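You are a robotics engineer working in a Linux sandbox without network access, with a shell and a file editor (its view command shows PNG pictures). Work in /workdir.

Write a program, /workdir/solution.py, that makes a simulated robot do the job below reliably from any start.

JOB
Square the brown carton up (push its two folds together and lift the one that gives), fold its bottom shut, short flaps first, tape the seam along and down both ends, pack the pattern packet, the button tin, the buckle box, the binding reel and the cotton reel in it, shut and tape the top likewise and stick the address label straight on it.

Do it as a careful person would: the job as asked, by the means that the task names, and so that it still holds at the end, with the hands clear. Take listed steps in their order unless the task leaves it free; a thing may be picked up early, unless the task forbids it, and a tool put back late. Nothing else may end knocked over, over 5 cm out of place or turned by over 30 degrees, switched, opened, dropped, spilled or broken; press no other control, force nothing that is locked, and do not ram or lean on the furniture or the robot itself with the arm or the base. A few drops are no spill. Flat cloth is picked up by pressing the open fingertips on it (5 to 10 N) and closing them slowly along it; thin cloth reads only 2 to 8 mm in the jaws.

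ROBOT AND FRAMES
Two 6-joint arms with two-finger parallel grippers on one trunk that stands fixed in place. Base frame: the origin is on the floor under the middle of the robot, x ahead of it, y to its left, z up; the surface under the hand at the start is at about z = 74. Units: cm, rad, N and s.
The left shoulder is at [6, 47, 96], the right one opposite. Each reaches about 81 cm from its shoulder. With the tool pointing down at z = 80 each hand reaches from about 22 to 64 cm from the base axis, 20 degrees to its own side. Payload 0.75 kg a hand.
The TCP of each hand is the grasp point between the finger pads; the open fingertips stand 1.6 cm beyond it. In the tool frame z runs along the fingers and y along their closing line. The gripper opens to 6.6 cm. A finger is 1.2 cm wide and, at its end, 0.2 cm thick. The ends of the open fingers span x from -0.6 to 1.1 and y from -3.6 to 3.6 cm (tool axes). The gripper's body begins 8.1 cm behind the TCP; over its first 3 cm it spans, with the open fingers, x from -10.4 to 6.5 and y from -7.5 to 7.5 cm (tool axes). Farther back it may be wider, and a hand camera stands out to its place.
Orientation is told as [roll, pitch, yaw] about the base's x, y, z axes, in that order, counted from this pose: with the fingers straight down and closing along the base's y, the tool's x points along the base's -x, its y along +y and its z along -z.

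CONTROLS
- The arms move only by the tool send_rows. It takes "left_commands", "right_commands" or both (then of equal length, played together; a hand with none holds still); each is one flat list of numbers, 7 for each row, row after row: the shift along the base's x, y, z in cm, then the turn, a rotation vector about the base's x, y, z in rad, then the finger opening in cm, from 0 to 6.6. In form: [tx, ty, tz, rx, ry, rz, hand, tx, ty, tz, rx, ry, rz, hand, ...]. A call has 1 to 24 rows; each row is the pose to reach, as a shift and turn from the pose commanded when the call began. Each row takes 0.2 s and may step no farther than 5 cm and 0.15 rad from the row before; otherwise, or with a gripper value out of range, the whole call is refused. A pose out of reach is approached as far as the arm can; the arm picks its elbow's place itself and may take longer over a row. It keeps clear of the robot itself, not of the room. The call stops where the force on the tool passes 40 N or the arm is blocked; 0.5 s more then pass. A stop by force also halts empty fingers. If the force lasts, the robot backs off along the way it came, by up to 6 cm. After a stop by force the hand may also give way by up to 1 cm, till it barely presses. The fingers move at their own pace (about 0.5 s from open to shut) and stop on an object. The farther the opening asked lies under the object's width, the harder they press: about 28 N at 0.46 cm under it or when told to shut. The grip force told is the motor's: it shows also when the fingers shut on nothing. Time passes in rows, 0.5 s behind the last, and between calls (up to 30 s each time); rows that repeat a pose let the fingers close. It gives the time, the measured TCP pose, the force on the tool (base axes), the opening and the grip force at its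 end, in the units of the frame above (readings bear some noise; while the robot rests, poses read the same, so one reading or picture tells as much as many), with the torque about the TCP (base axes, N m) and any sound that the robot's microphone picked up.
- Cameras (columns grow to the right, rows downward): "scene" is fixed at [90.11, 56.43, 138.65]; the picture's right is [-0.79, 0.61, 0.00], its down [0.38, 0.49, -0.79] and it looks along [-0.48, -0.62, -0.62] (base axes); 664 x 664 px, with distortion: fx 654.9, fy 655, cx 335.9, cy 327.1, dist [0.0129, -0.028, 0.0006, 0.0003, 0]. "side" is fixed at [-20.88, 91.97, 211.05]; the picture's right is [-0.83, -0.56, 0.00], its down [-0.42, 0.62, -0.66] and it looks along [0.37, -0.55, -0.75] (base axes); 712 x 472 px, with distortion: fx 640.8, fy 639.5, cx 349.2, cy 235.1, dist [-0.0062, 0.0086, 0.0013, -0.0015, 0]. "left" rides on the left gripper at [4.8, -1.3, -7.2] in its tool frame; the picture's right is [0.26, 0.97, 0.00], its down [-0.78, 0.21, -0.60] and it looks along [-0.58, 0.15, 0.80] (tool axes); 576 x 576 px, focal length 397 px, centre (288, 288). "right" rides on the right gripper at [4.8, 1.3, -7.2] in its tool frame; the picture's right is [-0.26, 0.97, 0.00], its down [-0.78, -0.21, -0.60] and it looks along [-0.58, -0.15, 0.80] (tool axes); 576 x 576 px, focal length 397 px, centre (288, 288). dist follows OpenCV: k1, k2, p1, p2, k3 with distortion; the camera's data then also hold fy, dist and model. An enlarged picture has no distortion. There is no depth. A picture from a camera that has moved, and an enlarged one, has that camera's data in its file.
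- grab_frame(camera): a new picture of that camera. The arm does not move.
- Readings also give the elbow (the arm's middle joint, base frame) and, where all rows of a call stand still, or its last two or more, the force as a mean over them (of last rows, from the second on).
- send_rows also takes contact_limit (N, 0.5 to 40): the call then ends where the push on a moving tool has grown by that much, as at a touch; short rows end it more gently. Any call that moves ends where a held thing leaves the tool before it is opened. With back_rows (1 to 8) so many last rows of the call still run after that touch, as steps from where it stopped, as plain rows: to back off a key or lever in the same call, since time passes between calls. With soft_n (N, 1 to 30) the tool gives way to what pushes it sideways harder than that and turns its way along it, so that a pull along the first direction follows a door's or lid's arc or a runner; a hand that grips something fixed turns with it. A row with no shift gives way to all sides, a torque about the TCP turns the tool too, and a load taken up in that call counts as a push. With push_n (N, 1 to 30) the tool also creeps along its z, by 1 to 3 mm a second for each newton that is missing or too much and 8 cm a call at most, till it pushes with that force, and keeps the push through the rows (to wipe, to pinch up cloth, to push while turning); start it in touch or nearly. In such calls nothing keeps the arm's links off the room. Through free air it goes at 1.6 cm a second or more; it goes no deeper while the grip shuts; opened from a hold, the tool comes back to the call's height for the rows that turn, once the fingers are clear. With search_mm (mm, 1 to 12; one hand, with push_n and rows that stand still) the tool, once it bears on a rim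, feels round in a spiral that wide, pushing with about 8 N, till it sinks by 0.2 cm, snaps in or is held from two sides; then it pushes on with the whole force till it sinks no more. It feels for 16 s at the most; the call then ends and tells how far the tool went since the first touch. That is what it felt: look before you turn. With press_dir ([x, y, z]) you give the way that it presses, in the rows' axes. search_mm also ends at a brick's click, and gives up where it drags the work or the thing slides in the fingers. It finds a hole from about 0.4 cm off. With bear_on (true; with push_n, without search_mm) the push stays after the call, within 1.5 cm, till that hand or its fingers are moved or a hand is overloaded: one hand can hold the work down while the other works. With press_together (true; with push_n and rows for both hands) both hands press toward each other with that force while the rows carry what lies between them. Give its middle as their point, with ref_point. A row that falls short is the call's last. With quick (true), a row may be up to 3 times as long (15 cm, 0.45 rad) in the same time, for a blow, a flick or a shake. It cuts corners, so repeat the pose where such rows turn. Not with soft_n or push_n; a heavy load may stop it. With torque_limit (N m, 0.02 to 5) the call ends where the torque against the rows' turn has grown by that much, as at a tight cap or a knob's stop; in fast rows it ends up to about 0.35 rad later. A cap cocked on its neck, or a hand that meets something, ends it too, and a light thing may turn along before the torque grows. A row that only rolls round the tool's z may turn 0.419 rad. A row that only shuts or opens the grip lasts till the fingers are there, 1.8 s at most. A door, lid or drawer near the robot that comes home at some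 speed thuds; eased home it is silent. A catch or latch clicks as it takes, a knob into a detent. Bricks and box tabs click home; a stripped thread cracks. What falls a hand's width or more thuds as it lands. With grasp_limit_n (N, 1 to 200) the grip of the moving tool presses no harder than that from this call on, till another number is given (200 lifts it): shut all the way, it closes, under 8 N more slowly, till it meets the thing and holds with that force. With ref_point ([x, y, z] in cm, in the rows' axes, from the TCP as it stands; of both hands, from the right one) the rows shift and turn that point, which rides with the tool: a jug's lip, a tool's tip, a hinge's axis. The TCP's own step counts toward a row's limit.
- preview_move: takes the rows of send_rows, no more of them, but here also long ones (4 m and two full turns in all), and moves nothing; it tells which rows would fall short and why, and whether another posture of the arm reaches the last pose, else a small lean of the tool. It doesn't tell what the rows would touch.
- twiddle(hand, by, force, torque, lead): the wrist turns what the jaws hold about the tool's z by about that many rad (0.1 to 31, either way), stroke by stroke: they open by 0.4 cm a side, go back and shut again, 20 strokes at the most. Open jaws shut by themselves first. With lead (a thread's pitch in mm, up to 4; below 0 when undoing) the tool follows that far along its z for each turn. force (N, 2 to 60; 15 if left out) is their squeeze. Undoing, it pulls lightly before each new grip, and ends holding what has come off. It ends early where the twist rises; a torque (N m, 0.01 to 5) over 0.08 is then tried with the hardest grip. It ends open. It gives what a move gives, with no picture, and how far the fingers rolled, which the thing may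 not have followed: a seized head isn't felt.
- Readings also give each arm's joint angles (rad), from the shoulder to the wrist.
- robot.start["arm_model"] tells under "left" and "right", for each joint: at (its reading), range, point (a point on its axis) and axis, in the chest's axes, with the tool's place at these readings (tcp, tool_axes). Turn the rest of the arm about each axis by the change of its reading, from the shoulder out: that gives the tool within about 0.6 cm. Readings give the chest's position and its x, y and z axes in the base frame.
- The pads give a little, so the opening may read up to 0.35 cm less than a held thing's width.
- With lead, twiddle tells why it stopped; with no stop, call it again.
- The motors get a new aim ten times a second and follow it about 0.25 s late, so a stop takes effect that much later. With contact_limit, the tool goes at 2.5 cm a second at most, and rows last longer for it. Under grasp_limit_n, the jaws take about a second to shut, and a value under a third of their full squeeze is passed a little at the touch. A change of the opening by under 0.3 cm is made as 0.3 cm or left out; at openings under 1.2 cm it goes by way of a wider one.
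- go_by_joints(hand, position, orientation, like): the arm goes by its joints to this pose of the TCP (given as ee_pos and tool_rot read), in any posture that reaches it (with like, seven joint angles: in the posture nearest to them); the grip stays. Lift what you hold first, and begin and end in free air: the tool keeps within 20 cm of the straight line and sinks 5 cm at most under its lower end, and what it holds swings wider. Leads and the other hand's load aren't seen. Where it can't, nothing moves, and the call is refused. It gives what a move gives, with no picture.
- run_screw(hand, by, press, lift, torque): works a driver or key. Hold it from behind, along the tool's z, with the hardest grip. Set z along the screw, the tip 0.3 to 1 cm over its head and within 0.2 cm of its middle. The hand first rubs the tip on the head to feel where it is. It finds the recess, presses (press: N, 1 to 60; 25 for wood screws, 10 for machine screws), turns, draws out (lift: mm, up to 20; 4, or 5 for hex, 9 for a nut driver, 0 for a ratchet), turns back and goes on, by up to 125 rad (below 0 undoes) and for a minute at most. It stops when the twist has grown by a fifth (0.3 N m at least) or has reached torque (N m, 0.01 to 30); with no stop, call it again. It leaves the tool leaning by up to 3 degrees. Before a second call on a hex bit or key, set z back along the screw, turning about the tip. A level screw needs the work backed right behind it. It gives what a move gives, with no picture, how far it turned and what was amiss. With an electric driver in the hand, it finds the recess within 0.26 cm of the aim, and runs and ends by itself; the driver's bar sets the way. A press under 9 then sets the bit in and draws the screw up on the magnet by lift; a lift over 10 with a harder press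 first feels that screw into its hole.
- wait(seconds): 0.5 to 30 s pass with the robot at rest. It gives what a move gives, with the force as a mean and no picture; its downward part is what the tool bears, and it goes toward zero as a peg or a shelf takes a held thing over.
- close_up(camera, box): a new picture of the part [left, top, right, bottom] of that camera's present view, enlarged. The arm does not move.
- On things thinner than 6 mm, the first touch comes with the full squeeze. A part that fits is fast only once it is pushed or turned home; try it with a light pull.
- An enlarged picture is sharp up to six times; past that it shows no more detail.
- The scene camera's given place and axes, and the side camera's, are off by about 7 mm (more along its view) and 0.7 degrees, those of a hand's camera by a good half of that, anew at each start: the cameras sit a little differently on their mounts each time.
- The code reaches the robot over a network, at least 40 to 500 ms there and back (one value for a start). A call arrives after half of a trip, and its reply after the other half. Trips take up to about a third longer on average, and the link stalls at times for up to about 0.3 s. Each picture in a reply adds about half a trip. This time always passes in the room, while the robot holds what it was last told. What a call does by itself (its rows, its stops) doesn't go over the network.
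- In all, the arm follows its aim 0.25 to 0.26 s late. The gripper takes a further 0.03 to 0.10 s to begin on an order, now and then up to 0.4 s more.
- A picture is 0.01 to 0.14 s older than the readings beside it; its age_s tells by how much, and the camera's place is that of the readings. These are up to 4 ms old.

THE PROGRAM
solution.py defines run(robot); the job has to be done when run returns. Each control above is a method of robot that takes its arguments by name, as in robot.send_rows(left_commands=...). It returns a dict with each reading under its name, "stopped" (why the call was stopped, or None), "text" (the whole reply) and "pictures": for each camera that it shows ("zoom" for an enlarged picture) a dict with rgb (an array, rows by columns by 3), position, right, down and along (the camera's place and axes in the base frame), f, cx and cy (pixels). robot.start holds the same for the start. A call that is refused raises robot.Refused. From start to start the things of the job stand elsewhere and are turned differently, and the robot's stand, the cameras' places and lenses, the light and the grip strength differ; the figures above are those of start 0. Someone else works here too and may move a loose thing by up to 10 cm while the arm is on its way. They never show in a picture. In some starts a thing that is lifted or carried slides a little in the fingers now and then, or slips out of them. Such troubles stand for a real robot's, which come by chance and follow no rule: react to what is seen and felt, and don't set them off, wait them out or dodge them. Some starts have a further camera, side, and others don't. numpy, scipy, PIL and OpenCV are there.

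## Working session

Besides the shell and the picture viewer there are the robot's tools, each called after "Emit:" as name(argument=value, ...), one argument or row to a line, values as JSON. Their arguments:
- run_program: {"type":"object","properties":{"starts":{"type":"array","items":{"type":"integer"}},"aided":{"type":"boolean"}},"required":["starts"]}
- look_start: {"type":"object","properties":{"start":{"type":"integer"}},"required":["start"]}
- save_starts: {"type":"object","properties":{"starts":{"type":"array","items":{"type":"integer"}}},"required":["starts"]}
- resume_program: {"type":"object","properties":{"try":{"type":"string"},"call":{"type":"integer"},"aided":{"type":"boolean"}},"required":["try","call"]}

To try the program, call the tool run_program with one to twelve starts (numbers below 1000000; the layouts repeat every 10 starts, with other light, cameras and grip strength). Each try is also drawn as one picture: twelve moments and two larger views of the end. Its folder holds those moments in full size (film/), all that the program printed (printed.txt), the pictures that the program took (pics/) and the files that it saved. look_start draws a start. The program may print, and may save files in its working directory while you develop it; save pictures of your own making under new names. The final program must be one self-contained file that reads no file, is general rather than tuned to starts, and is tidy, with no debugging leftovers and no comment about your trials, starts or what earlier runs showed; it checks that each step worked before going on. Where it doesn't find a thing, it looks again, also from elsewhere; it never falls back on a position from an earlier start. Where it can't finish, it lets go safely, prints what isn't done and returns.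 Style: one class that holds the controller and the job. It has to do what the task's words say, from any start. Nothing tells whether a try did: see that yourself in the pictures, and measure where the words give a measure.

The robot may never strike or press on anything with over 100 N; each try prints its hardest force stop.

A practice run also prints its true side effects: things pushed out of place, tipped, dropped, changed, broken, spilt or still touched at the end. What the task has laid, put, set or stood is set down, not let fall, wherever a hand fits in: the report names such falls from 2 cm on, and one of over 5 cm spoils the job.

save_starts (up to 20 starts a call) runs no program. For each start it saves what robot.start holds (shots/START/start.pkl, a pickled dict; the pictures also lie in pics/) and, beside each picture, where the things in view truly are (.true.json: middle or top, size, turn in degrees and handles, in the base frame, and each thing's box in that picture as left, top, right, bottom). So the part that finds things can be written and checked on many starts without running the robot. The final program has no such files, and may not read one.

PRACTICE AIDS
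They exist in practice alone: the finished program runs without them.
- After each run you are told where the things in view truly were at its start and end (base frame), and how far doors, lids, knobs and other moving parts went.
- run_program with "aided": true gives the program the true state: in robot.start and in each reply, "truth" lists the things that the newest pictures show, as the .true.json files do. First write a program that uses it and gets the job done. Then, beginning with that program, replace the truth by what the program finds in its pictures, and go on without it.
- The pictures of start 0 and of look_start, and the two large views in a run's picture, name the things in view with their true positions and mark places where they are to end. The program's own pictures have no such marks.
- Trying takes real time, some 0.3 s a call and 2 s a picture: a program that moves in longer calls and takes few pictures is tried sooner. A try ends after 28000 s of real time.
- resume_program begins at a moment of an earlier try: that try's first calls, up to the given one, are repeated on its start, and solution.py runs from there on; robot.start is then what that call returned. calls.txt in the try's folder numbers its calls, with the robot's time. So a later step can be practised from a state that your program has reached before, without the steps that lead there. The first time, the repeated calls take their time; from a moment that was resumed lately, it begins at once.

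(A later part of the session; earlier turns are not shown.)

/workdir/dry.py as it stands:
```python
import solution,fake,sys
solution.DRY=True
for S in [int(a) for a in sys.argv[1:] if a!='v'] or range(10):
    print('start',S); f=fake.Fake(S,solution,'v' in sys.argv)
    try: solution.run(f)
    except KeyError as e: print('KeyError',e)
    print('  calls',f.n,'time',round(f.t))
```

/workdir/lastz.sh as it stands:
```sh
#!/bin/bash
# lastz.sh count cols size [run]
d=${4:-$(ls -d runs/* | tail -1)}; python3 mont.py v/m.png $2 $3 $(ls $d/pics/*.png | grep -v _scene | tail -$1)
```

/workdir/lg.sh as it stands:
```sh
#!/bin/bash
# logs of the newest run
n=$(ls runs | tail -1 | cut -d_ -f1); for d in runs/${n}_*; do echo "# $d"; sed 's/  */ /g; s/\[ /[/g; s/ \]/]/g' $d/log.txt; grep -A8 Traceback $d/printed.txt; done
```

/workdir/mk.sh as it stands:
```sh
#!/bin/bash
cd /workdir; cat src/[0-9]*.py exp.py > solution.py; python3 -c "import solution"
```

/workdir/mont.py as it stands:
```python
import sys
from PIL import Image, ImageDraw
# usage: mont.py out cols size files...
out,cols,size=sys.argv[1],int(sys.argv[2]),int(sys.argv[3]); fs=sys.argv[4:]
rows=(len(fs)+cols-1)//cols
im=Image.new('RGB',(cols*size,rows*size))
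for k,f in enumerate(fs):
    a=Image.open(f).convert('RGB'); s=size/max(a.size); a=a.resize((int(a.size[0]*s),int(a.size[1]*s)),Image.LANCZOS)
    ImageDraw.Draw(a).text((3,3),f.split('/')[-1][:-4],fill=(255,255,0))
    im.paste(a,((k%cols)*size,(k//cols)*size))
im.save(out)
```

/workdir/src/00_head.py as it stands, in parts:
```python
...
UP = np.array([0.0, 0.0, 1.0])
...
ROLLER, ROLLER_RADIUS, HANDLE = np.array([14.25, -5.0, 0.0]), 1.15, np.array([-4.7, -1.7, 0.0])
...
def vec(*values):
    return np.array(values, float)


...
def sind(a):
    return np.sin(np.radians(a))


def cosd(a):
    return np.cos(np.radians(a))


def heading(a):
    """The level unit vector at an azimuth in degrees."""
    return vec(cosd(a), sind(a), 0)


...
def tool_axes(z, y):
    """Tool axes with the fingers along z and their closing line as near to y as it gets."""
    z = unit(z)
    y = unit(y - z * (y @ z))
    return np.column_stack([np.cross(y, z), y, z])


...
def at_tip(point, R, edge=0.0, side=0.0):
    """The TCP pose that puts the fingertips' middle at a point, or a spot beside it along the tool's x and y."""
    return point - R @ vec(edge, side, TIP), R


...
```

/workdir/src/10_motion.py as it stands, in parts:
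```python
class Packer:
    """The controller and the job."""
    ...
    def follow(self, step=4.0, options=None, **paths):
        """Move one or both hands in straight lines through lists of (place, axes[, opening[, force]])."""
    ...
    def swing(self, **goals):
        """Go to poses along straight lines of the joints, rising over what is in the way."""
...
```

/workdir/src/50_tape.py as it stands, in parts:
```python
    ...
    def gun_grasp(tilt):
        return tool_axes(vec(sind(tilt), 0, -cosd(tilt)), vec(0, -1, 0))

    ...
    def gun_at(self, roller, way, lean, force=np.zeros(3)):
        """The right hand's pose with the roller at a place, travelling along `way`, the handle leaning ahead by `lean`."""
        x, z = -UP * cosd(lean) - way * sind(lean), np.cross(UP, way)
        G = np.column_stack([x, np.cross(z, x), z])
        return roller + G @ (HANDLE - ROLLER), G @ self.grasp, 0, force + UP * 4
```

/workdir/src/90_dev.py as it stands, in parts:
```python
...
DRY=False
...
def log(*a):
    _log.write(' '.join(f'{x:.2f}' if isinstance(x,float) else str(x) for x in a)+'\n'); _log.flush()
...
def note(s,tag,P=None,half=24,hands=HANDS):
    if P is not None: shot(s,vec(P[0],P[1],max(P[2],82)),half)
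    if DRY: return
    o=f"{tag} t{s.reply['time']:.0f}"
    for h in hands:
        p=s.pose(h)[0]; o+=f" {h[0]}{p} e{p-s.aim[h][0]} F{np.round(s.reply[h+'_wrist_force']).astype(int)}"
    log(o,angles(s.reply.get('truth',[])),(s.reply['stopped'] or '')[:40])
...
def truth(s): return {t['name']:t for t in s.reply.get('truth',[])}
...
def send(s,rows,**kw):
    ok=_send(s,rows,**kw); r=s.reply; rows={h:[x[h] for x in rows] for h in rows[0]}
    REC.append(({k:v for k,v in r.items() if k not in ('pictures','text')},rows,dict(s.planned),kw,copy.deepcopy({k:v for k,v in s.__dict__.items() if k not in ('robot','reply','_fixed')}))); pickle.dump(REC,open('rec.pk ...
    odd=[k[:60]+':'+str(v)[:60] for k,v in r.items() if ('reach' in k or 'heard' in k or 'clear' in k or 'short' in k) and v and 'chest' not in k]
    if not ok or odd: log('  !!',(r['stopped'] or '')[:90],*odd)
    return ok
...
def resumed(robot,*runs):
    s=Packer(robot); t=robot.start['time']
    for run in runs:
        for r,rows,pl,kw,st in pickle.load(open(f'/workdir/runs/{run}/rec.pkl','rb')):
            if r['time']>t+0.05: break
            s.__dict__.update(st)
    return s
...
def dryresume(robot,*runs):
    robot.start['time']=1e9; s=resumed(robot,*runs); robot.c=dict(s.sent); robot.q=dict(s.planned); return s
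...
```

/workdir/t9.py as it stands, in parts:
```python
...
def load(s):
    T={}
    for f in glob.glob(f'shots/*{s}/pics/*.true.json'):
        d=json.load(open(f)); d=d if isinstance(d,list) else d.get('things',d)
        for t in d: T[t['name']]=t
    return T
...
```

View /workdir/v/m.png

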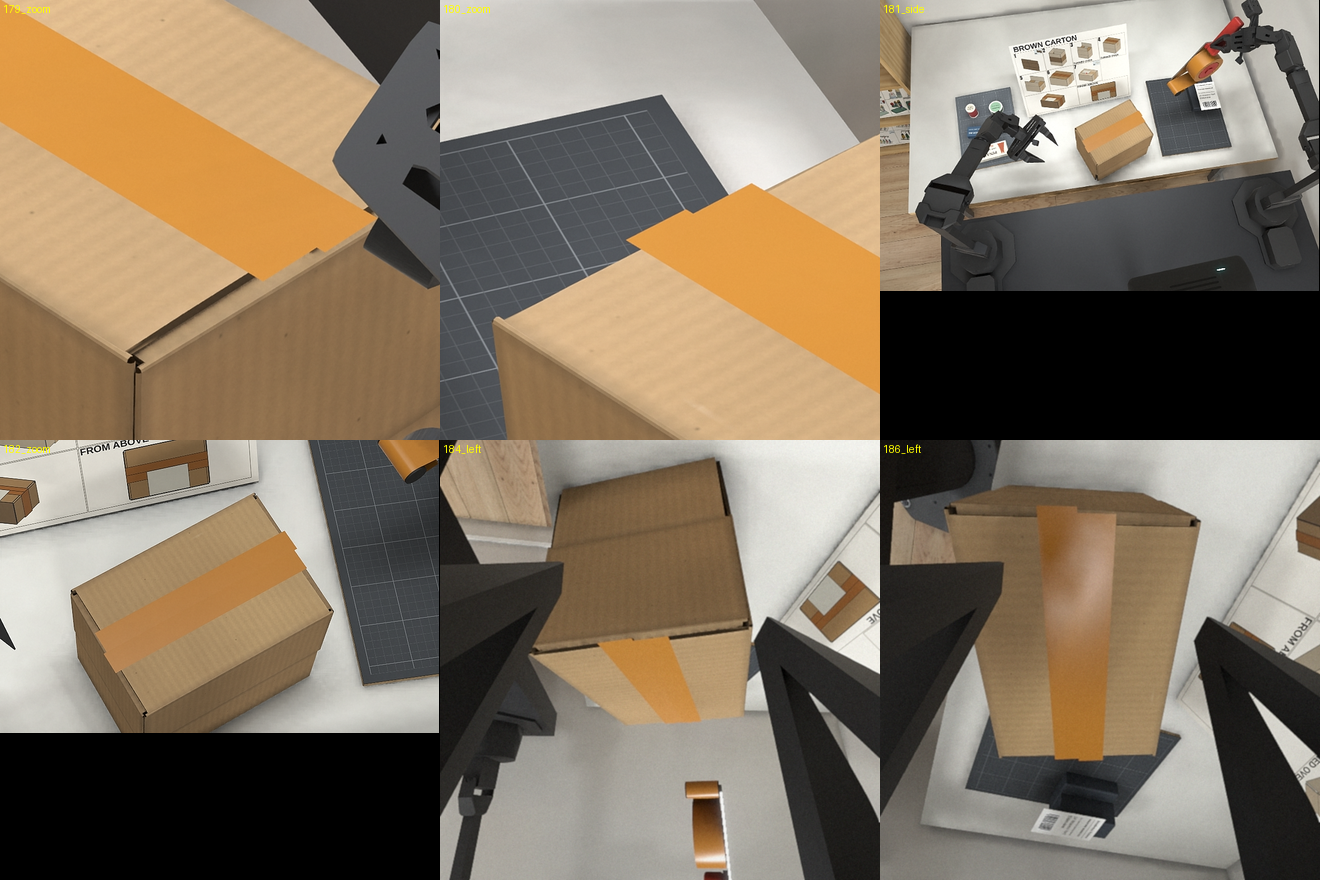

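```bash
cd /workdir
tail -2 runs/041_start15/calls.txt; cat > exp.py <<'E'
def run(robot):
    runs=('032_start15','035_start15','038_start15','039_start15','040_start15','041_start15')
    s=resumed(robot,*runs) if not DRY else dryresume(robot,*runs)
    HANDLE[0]=-5.3; s.grasp=s.gun_grasp(50)
    c=vec(38.1,-0.7,91.95); t=heading(112); n_=np.cross(t,UP); e=c-t*11.35
    R=tool_axes(-t*sind(35)-UP*cosd(35),n_)
    s.swing(left=(*at_tip(c+t*7+UP*4,R),4.6)); s.follow(1.5,left=[(*at_tip(c+t*7+UP*0.3,R),4.6,-UP*18)])
    g=lambda a,z,f=0*UP,lean=-50: s.gun_at(e+t*a+UP*z,t,lean,f)
    def gl(): log('   gun',[(x['centre'],x['yaw'],x['tilt'],x['handles']) for n,x in truth(s).items() if 'gun' in n],s.reply['right_finger_gap'],s.reply['right_ft_torque'])
    def n(tag,half=11): s.note(tag,e+UP*2,half,('right',)); gl()
    s.follow(right=[g(-6,-5)]); s.follow(1,right=[g(-3.5,-5)]); n('pre')
    for k,a in enumerate((-2,-1,0,1,2)):
        s.follow(0.5,right=[g(a,-5)]); s.note(f'in{a}',hands=('right',))
        s.follow(0.6,right=[g(a,-2.5)]); n(f'up{a}')
        s.follow(0.6,right=[g(a,-5)])
    s.follow(0.6,right=[g(2,-1),g(1,1),g(1,1.15),g(4,1.15,-UP*8,-30)]); n('top')
    s.follow(1,right=[g(4,4,lean=-30),g(4,6,lean=-60),g(-4,8,lean=-60)]); n('off')
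E
./mk.sh && python3 dry.py 15
```

```text
151 205.4 s send_rows
152 205.5 s grab_frame
start 15
  calls 22 time 43
```

Emit:
resume_program(
  try="041_start15",
  call=152,
  aided=true,
)

```text
start 15: the program ran to its end; ended at 247 s after 31 calls; force stops 1, the hardest at 43 N; side effects: tape gun is still touched; kit carton front bottom is still touched; picture: runs/042_start15/film.png
truly, at the start (base frame, cm): brown carton middle [37.2, 15.5, 74.2], turned -90.0 degrees; pattern packet middle [43.7, 44.4, 75.9], turned 98.0 degrees; brown carton inside top [32.7, 15.5, 81.8], turned -90.0 degrees; button tin middle [53.2, 40.4, 76.1], turned 94.0 degrees; buckle box middle [52.6, 49.4, 76.0], turned 86.0 degrees; binding reel middle [61.7, 41.0, 76.0], turned 94.0 degrees; cotton reel middle [61.2, 50.0, 77.4], turned 94.0 degrees; address label middle [51.3, -39.7, 82.4], turned -91.0 degrees; brown carton back wall middle [37.1, 0.5, 75.1], turned to 178.0 degrees (shut 90.0, open 0.0); brown carton back bottom flap middle [28.2, 0.5, 75.1], turned to 0.0 degrees (shut 90.0, open 0.0); brown carton back top flap middle [46.0, 0.4, 75.1], turned to 0.0 degrees (shut 90.0, open 0.0); brown carton front bottom flap middle [28.3, 15.5, 74.2], turned to 0.0 degrees (shut 90.0, open 0.0); brown carton left wall middle [37.2, 19.0, 74.8], turned to 2.0 degrees (shut 90.0, open 0.0); brown carton front top flap middle [46.1, 15.4, 74.2], turned to 0.0 degrees (shut 90.0, open 0.0); brown carton left bottom flap middle [28.7, 19.0, 74.8], turned to 0.0 degrees (shut 90.0, open 0.0); brown carton left top flap middle [45.7, 18.9, 74.8], turned to 0.0 degrees (shut 90.0, open 0.0)
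truly, at the end (base frame, cm): brown carton middle [30.8, -1.0, 86.6], turned -63.0 degrees; pattern packet middle [43.7, 44.4, 75.9], turned 98.0 degrees; brown carton inside top [37.7, 2.5, 91.1], turned -63.0 degrees; button tin middle [53.2, 40.4, 76.1], turned 94.0 degrees; buckle box middle [52.6, 49.4, 76.0], turned 86.0 degrees; binding reel middle [61.7, 41.0, 76.0], turned 94.0 degrees; cotton reel middle [61.2, 50.0, 77.4], turned 94.0 degrees; address label middle [51.3, -39.7, 82.4], turned -91.0 degrees; brown carton left bottom flap middle [34.3, 8.9, 91.3], turned to 89.7 degrees (shut 90.0, open 0.0); brown carton front bottom flap middle [34.2, 0.8, 91.7], turned to 90.0 degrees (shut 90.0, open 0.0); brown carton back bottom flap middle [41.3, 4.0, 91.7], turned to 90.0 degrees (shut 90.0, open 0.0); red tape gun middle [49.5, -29.2, 103.1], turned 112.0 degrees; brown carton left wall middle [32.6, 12.3, 86.6], turned to 88.6 degrees (shut 90.0, open 0.0); brown carton back wall middle [44.7, 5.8, 86.6], turned to 91.4 degrees (shut 90.0, open 0.0); brown carton right bottom flap middle [41.2, -4.1, 91.3], turned to 89.7 degrees (shut 90.0, open 0.0); brown carton left top flap middle [32.6, 12.3, 78.2], turned to 0.0 degrees (shut 90.0, open 0.0)
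truly, parts that move: brown carton back wall turns from 90 (shut) to 0 (open) degrees: 178 at the start, 91.4 to 178 on the way, 91.4 at the end; brown carton back bottom flap turns from 90 (shut) to 0 (open) degrees: 0 at the start, 0 to 90.3 on the way, 90 at the end; brown carton back top flap turns from 90 (shut) to 0 (open) degrees: 0 at the start, 0 to 7.9 on the way, 1.4 at the end; brown carton front bottom flap turns from 90 (shut) to 0 (open) degrees: 0 at the start, 0 to 90.3 on the way, 90 at the end; brown carton left wall turns from 90 (shut) to 0 (open) degrees: 2 at the start, 2 to 88.6 on the way, 88.6 at the end; brown carton front top flap turns from 90 (shut) to 0 (open) degrees: 0 at the start, -2.2 to 0 on the way, -1.8 at the end; brown carton left bottom flap turns from 90 (shut) to 0 (open) degrees: 0 at the start, 0 to 90 on the way, 89.7 at the end; brown carton left top flap turns from 90 (shut) to 0 (open) degrees: 0 at the start, 0 to 0 on the way, 0 at the end
```

```bash
cd /workdir; ./lg.sh | cut -c1-170; ./lastz.sh 8 4 330
```

```text
# runs/042_start15
 !! stopped in row 3 (left hand): the force on the tool passed its limit at 43 N (the readings
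pre t212 r[50. -30.4 96.6] e[-0.1 -0.1 -0.4] F[10 -1 -7] th=89 B[f90 b90 l90 r90] T[l0] C=[31.4, -3.8, 86.6] y-68 t90 
 gun [([49.1, -27.9, 92.5], 111.0, 89, [[51.5, -33.8, 99.6]])] 2.18 [-0.26, -0.1, 0.14]
in-2 t213 r[49.5 -29.1 96.6] e[-0.1 -0.2 -0.3] F[9 1 -7] th=89 B[f90 b90 l90 r90] T[l0] C=[31.4, -3.8, 86.6] y-68 t90 
up-2 t215 r[49.5 -29. 99.2] e[0. -0.1 -0.3] F[0 0 -10] th=89 B[f90 b90 l90 r90] T[l0] C=[31.4, -3.8, 86.6] y-68 t90 
 gun [([48.6, -26.4, 95.2], 112.0, 89, [[50.9, -32.4, 102.2]])] 2.18 [-0.24, -0.23, -0.12]
in-1 t218 r[49.3 -28.7 96.6] e[0.1 -0.7 -0.4] F[10 -1 -5] th=89 B[f90 b90 l90 r90] T[l0] C=[31.4, -3.8, 86.6] y-68 t90 
up-1 t220 r[49.3 -28.6 99.2] e[0.2 -0.6 -0.3] F[1 -1 -10] th=89 B[f90 b90 l90 r90] T[l0] C=[31.4, -3.8, 86.6] y-68 t90 
 gun [([48.4, -26.0, 95.1], 111.0, 90, [[50.7, -32.0, 102.2]])] 2.18 [-0.35, -0.27, -0.12]
in0 t222 r[49.2 -28.4 96.5] e[0.5 -1.3 -0.5] F[10 -3 -7] th=89 B[f90 b90 l90 r90] T[l0] C=[31.5, -3.7, 86.6] y-67 t90 
up0 t224 r[49.1 -27.9 99.2] e[0.4 -0.8 -0.3] F[1 -1 -11] th=89 B[f90 b90 l90 r90] T[l0] C=[31.7, -3.4, 86.7] y-65 t90 
 gun [([48.3, -25.4, 95.1], 110.0, 90, [[50.5, -31.2, 102.2]])] 2.18 [-0.4, -0.25, -0.14]
in1 t227 r[48.9 -27.3 96.5] e[0.5 -1.2 -0.5] F[10 -2 -6] th=89 B[f90 b90 l90 r90] T[l0] C=[31.7, -2.9, 86.6] y-63 t90 
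up1 t229 r[48.7 -26.9 99.3] e[0.3 -0.7 -0.2] F[1 -1 -10] th=89 B[f90 b90 l90 r90] T[l0] C=[31.5, -2.4, 86.6] y-63 t90 
 gun [([47.8, -24.3, 95.1], 111.0, 90, [[50.1, -30.1, 102.3]])] 2.18 [-0.35, -0.24, -0.12]
in2 t232 r[48.4 -26.4 96.5] e[0.4 -1.2 -0.5] F[10 -2 -7] th=89 B[f90 b90 l90 r90] T[l0] C=[31.4, -2.1, 86.6] y-63 t90 
up2 t233 r[48.4 -26. 99.2] e[0.3 -0.8 -0.3] F[1 -2 -10] th=89 B[f90 b90 l90 r90] T[l0] C=[31.2, -1.6, 86.6] y-63 t90 
 gun [([47.5, -23.4, 95.0], 110.0, 90, [[49.7, -29.3, 102.2]])] 2.18 [-0.41, -0.27, -0.16]
top t242 r[46.6 -20.9 107.1] e[1.1 -1.7 -1.3] F[3 -6 0] th=89 B[f90 b90 l90 r90] T[l0] C=[30.9, -1.1, 86.6] y-63 t90 
 gun [([45.8, -20.0, 101.7], 114.0, 87, [[47.4, -23.2, 110.5]])] 2.18 [0.18, 0.15, 0.07]
off t247 r[50.9 -32.4 106.4] e[0.1 -0.3 -0.5] F[-8 2 -5] th=89 B[f90 b90 l90 r90] T[l0] C=[30.8, -1.0, 86.6] y-63 t90 
 gun [([49.5, -29.2, 103.1], 112.0, 89, [[52.4, -36.1, 108.9]])] 2.18 [-0.21, -0.23, -0.08]
```

View /workdir/v/m.png

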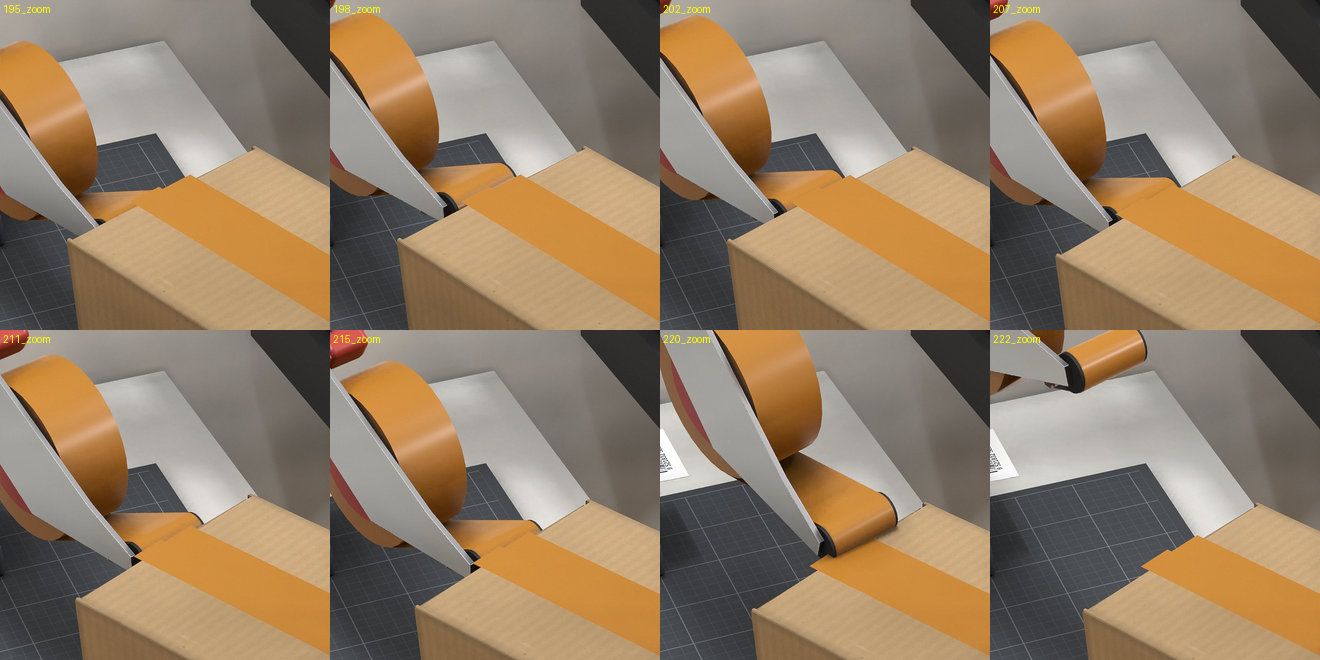

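```bash
cd /workdir && python3 - <<'E'
s=open('exp.py').read()
s=s.replace("s.follow(1.5,left=[(*at_tip(c+t*7+UP*0.3,R),4.6,-UP*18)])","s.follow(1.5,left=[(*at_tip(c+t*7+UP*1.0,R),4.6)]); s.send([{'left':(*s.sent['left'],4.6)}]*6,push_n=20,press_dir=[0,0,-1],bear_on=True); log(s.reply['text'])")
s=s.replace("s.note(tag,e+UP*2,half,('right',)); gl()","s.note(tag,e+UP*2,half); gl()")
open('exp.py','w').write(s)
E
./mk.sh && python3 dry.py 15
```

```text
start 15
  calls 23 time 45
```

Emit:
resume_program(
  try="041_start15",
  call=152,
  aided=true,
)

```text
start 15: the program ran to its end; ended at 248 s after 32 calls; force stops 0; side effects: tape gun is still touched; kit carton front bottom is still touched; picture: runs/043_start15/film.png
truly, at the start (base frame, cm): brown carton middle [37.2, 15.5, 74.2], turned -90.0 degrees; pattern packet middle [43.7, 44.4, 75.9], turned 98.0 degrees; brown carton inside top [32.7, 15.5, 81.8], turned -90.0 degrees; button tin middle [53.2, 40.4, 76.1], turned 94.0 degrees; buckle box middle [52.6, 49.4, 76.0], turned 86.0 degrees; binding reel middle [61.7, 41.0, 76.0], turned 94.0 degrees; cotton reel middle [61.2, 50.0, 77.4], turned 94.0 degrees; address label middle [51.3, -39.7, 82.4], turned -91.0 degrees; brown carton back wall middle [37.1, 0.5, 75.1], turned to 178.0 degrees (shut 90.0, open 0.0); brown carton back bottom flap middle [28.2, 0.5, 75.1], turned to 0.0 degrees (shut 90.0, open 0.0); brown carton back top flap middle [46.0, 0.4, 75.1], turned to 0.0 degrees (shut 90.0, open 0.0); brown carton front bottom flap middle [28.3, 15.5, 74.2], turned to 0.0 degrees (shut 90.0, open 0.0); brown carton left wall middle [37.2, 19.0, 74.8], turned to 2.0 degrees (shut 90.0, open 0.0); brown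 carton front top flap middle [46.1, 15.4, 74.2], turned to 0.0 degrees (shut 90.0, open 0.0); brown carton left bottom flap middle [28.7, 19.0, 74.8], turned to 0.0 degrees (shut 90.0, open 0.0); brown carton left top flap middle [45.7, 18.9, 74.8], turned to 0.0 degrees (shut 90.0, open 0.0)
truly, at the end (base frame, cm): brown carton middle [31.5, -4.2, 86.6], turned -68.0 degrees; pattern packet middle [43.7, 44.4, 75.9], turned 98.0 degrees; brown carton inside top [38.7, -1.4, 91.1], turned -68.0 degrees; button tin middle [53.2, 40.4, 76.1], turned 94.0 degrees; buckle box middle [52.6, 49.4, 76.0], turned 86.0 degrees; binding reel middle [61.7, 41.0, 76.0], turned 94.0 degrees; cotton reel middle [61.2, 50.0, 77.4], turned 94.0 degrees; address label middle [51.3, -39.7, 82.4], turned -91.0 degrees; brown carton left bottom flap middle [35.9, 5.3, 91.3], turned to 90.0 degrees (shut 90.0, open 0.0); brown carton left wall middle [34.6, 8.9, 86.6], turned to 88.7 degrees (shut 90.0, open 0.0); red tape gun middle [49.7, -28.7, 103.7], turned 110.0 degrees; brown carton front bottom flap middle [35.1, -2.8, 91.7], turned to 90.3 degrees (shut 90.0, open 0.0); brown carton back bottom flap middle [42.4, -0.2, 91.7], turned to 90.0 degrees (shut 90.0, open 0.0); brown carton back wall middle [45.9, 1.2, 86.6], turned to 91.3 degrees (shut 90.0, open 0.0); brown carton right bottom flap middle [41.5, -8.3, 91.3], turned to 90.0 degrees (shut 90.0, open 0.0); brown carton left top flap middle [34.6, 8.9, 78.1], turned to 0.0 degrees (shut 90.0, open 0.0)
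truly, parts that move: brown carton back wall turns from 90 (shut) to 0 (open) degrees: 178 at the start, 91.3 to 178 on the way, 91.3 at the end; brown carton back bottom flap turns from 90 (shut) to 0 (open) degrees: 0 at the start, 0 to 90.3 on the way, 90 at the end; brown carton back top flap turns from 90 (shut) to 0 (open) degrees: 0 at the start, 0 to 0 on the way, 0 at the end; brown carton front bottom flap turns from 90 (shut) to 0 (open) degrees: 0 at the start, 0 to 90.3 on the way, 90.3 at the end; brown carton left wall turns from 90 (shut) to 0 (open) degrees: 2 at the start, 2 to 88.7 on the way, 88.7 at the end; brown carton front top flap turns from 90 (shut) to 0 (open) degrees: 0 at the start, 0 to 0 on the way, 0 at the end; brown carton left bottom flap turns from 90 (shut) to 0 (open) degrees: 0 at the start, 0 to 90 on the way, 90 at the end; brown carton left top flap turns from 90 (shut) to 0 (open) degrees: 0 at the start, 0 to 0 on the way, 0 at the end
```

```bash
cd /workdir; ./lg.sh | cut -c1-300 | grep -v "^ gun\|^chest\|elbow\|joint"| sed 's/B\[.*\] C=/C=/'; ./lastz.sh 8 4 330
```

```text
# runs/043_start15
time: 210.2
left_ee_pos: [35.58, 6.15, 93.75]
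left_tool_rot: [0.009, -0.663, -1.183]
left_wrist_force: [-4.6, 4.9, 18.5]
left_mean force: [-2.01, 1.87, 12.26]
left_still pressing with: 20
left_ft_torque: [-0.04, 0.47, -0.18]
left_finger_gap: 4.6
left_finger_force: 0.3
right_ee_pos: [51.84, -33.55, 114.93]
right_tool_rot: [0.546, -0.632, 0.019]
right_wrist_force: [-4.7, -0.6, -6.0]
right_mean force: [-5.26, 0.33, -6.6]
right_ft_torque: [-0.12, -0.09, -0.08]
right_finger_gap: 2.18
right_finger_force: 33.2
pre t213 l[35.7 6.1 93.8] e[0.5 -0.5 -0.5] F[-4 5 23] r[50.1 -30.3 97.2] e[0.1 0.1 0.2] F[9 -1 -5] th=89 C=[31.4, -4.2, 86.6] y-68 t90 
 !! heard:rip
in-2 t215 r[49.7 -29. 97.3] e[0.2 -0.1 0.3] F[9 -2 -6] th=89 C=[31.4, -4.2, 86.6] y-68 t90 
up-2 t216 l[35.7 6.1 93.7] e[0.6 -0.5 -0.5] F[-4 7 22] r[49.8 -29. 99.8] e[0.3 -0. 0.3] F[0 -1 -10] th=89 C=[31.4, -4.2, 86.6] y-68 t90 
in-1 t219 r[49.6 -28.9 97.1] e[0.5 -0.9 0.2] F[10 -3 -7] th=89 C=[31.4, -4.2, 86.6] y-68 t90 
up-1 t221 l[35.7 6.1 93.7] e[0.6 -0.6 -0.5] F[-4 7 22] r[49.6 -28.8 99.8] e[0.5 -0.8 0.3] F[0 -3 -11] th=89 C=[31.4, -4.2, 86.6] y-68 t90 
 !! heard:rip
 !! heard:rip
in0 t224 r[49.5 -28.7 97.1] e[0.8 -1.6 0.2] F[10 -6 -5] th=89 C=[31.5, -4.2, 86.6] y-68 t90 
 !! heard:rip
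up0 t226 l[35.7 6.1 93.7] e[0.6 -0.5 -0.5] F[-4 5 21] r[49.6 -28.5 99.8] e[0.9 -1.4 0.3] F[1 -4 -10] th=89 C=[31.5, -4.2, 86.6] y-68 t90 
 !! heard:rip
in1 t228 r[49.5 -28.3 97.1] e[1.1 -2.1 0.2] F[11 -7 -7] th=89 C=[31.5, -4.2, 86.6] y-68 t90 
 !! heard:rip
up1 t230 l[35.8 6.1 93.7] e[0.6 -0.5 -0.5] F[-4 5 21] r[49.5 -28.1 99.8] e[1.2 -2. 0.3] F[2 -5 -12] th=89 C=[31.5, -4.2, 86.6] y-68 t90 
 !! heard:rip
in2 t233 r[49.4 -27.8 97.2] e[1.4 -2.6 0.2] F[11 -9 -5] th=89 C=[31.5, -4.2, 86.6] y-68 t90 
 !! heard:rip
up2 t235 l[35.8 6.1 93.7] e[0.6 -0.5 -0.5] F[-4 6 22] r[49.4 -27.5 99.6] e[1.4 -2.2 0.1] F[4 -7 -11] th=89 C=[31.5, -4.2, 86.6] y-68 t90 
 !! heard:rip
 !! heard:rip
top t243 l[35.8 6.1 93.7] e[0.7 -0.5 -0.5] F[-4 7 23] r[45.9 -19.3 107.3] e[0.3 -0.1 -1.] F[0 -1 -3] th=89 C=[31.5, -4.2, 86.6] y-68 t90 
 !! heard:snap
off t248 l[35.8 6.1 93.7] e[0.7 -0.6 -0.5] F[-5 6 24] r[51. -32.2 107.] e[0.2 -0. 0.2] F[-8 1 -6] th=89 C=[31.5, -4.2, 86.6] y-68 t90 
```

View /workdir/v/m.png

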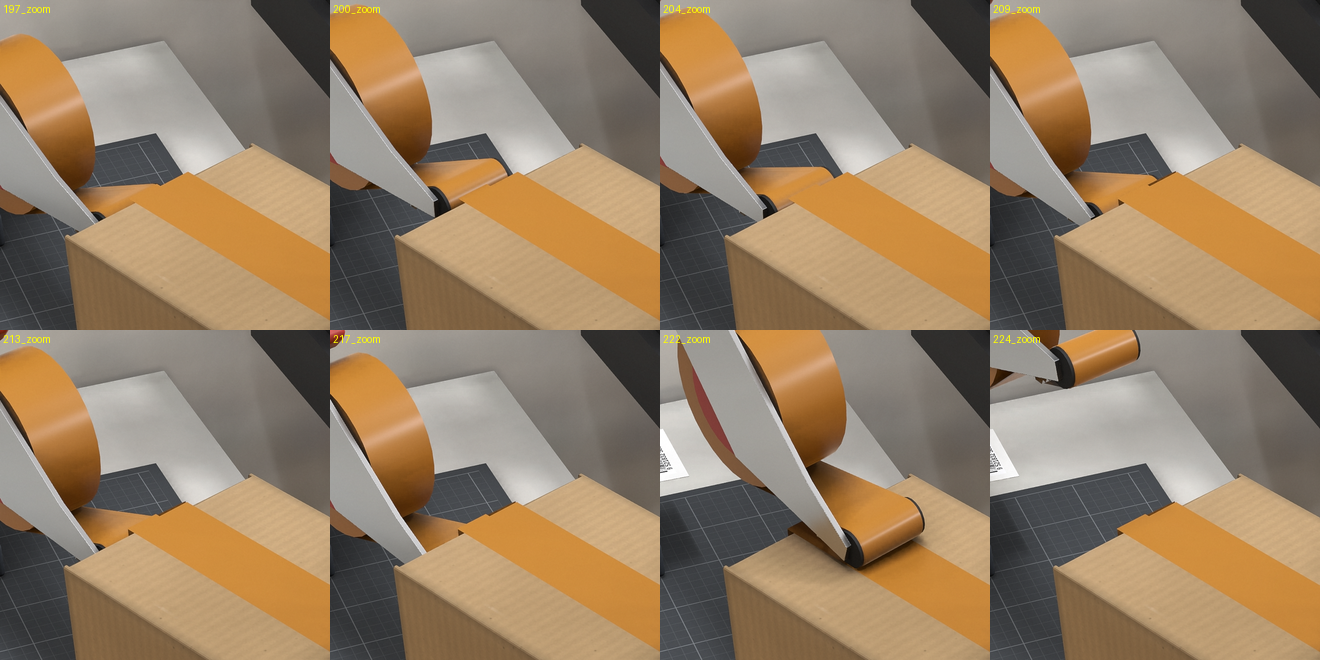

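```bash
cd /workdir
cat > t15.py <<'E'
import pickle,sys; from solution import *
H=HANDLE.copy(); H[0]=-5.3; T=Packer.gun_grasp(50); t=heading(112); e=vec(38.7,-1.4,91.95)-t*11.35; n=np.cross(t,UP)
for r,rows,pl,kw,st in pickle.load(open(f'runs/{sys.argv[1]}/rec.pkl','rb')):
    if 'right' not in rows: continue
    R=Rotation.from_euler("xyz", r["right_tool_rot"]).as_matrix() @ np.diag([-1.0, 1.0, -1.0]); p=vec(*r['right_ee_pos'])
    f=lambda p,R: (lambda d: vec(d@t,d@n,d[2]))(p+R@T.T@(ROLLER-H)-e)
    print(f(p,R),f(*st['aim']['right']),round(vec(*r['right_wrist_force'])@t,1),r.get('heard'))
E
python3 t15.py 043_start15
```

```text
[-5.2 -0.3 -5.1] [-5.1 -0.3 -5. ] 0.2 None
[-2.7 -0.3 -4.9] [-2.6 -0.3 -5. ] -4.2 None
[-1.4 -0.1 -4.9] [-1.1 -0.3 -5. ] -4.7 rip
[-1.4  0.1 -2.3] [-1.1 -0.3 -2.5] -0.8 None
[-1.3 -0.2 -5.1] [-1.1 -0.3 -5. ] -1.5 None
[-1.3  0.1 -5.1] [-0.1 -0.3 -5. ] -6.2 None
[-1.3  0.2 -2.6] [-0.1 -0.3 -2.5] -3.1 None
[-1.2  0.2 -5.3] [-0.1 -0.3 -5. ] -4.2 rip
[-1.2  0.4 -5.3] [ 0.9 -0.3 -5. ] -9.6 rip
[-1.1  0.6 -2.7] [ 0.9 -0.3 -2.5] -4.5 rip
[-1.   0.5 -5.4] [ 0.9 -0.3 -5. ] -7.4 rip
[-0.9  0.7 -5.5] [ 1.9 -0.3 -5. ] -10.4 None
[-0.8  0.9 -2.8] [ 1.9 -0.3 -2.5] -5.3 rip
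[-0.6  0.7 -5.6] [ 1.9 -0.3 -5. ] -9.0 rip
[-0.4  1.1 -5.4] [ 2.9 -0.3 -5. ] -12.3 None
[-0.2  1.1 -3.1] [ 2.9 -0.3 -2.5] -7.5 rip
[-0.1  1.  -5.8] [ 2.9 -0.3 -5. ] -10.6 rip
[ 4.8 -0.3  0.3] [ 4.9 -0.3  1.1] -0.9 rip
[-3.3 -0.   8. ] [-3.1 -0.3  8. ] 4.0 snap
```

```bash
cd /workdir && ls && wc -l src/*.py exp.py
```

```text
base.py
dry.py
exp.py
fake.py
fit2.py
fit3.pkl
fit3.py
fit4.py
fitk.py
geo.py
keys
kin.py
last.sh
lastn.sh
lastz.sh
lg.sh
lib.py
log.txt
mk.sh
mkkeys.py
mont.py
old
pics
rec.pkl
runs
shots
solution.py
src
start0
t1.py
t10.py
t11.py
t12.py
t13.py
t14.py
t15.py
t2.py
t3.py
t4.py
t5.py
t6.py
t7.py
t8.py
t9.py
v
  147 src/00_head.py
  153 src/10_motion.py
   81 src/30_square.py
   98 src/40_turn.py
   24 src/50_tape.py
   84 src/90_dev.py
   17 exp.py
  604 total
```

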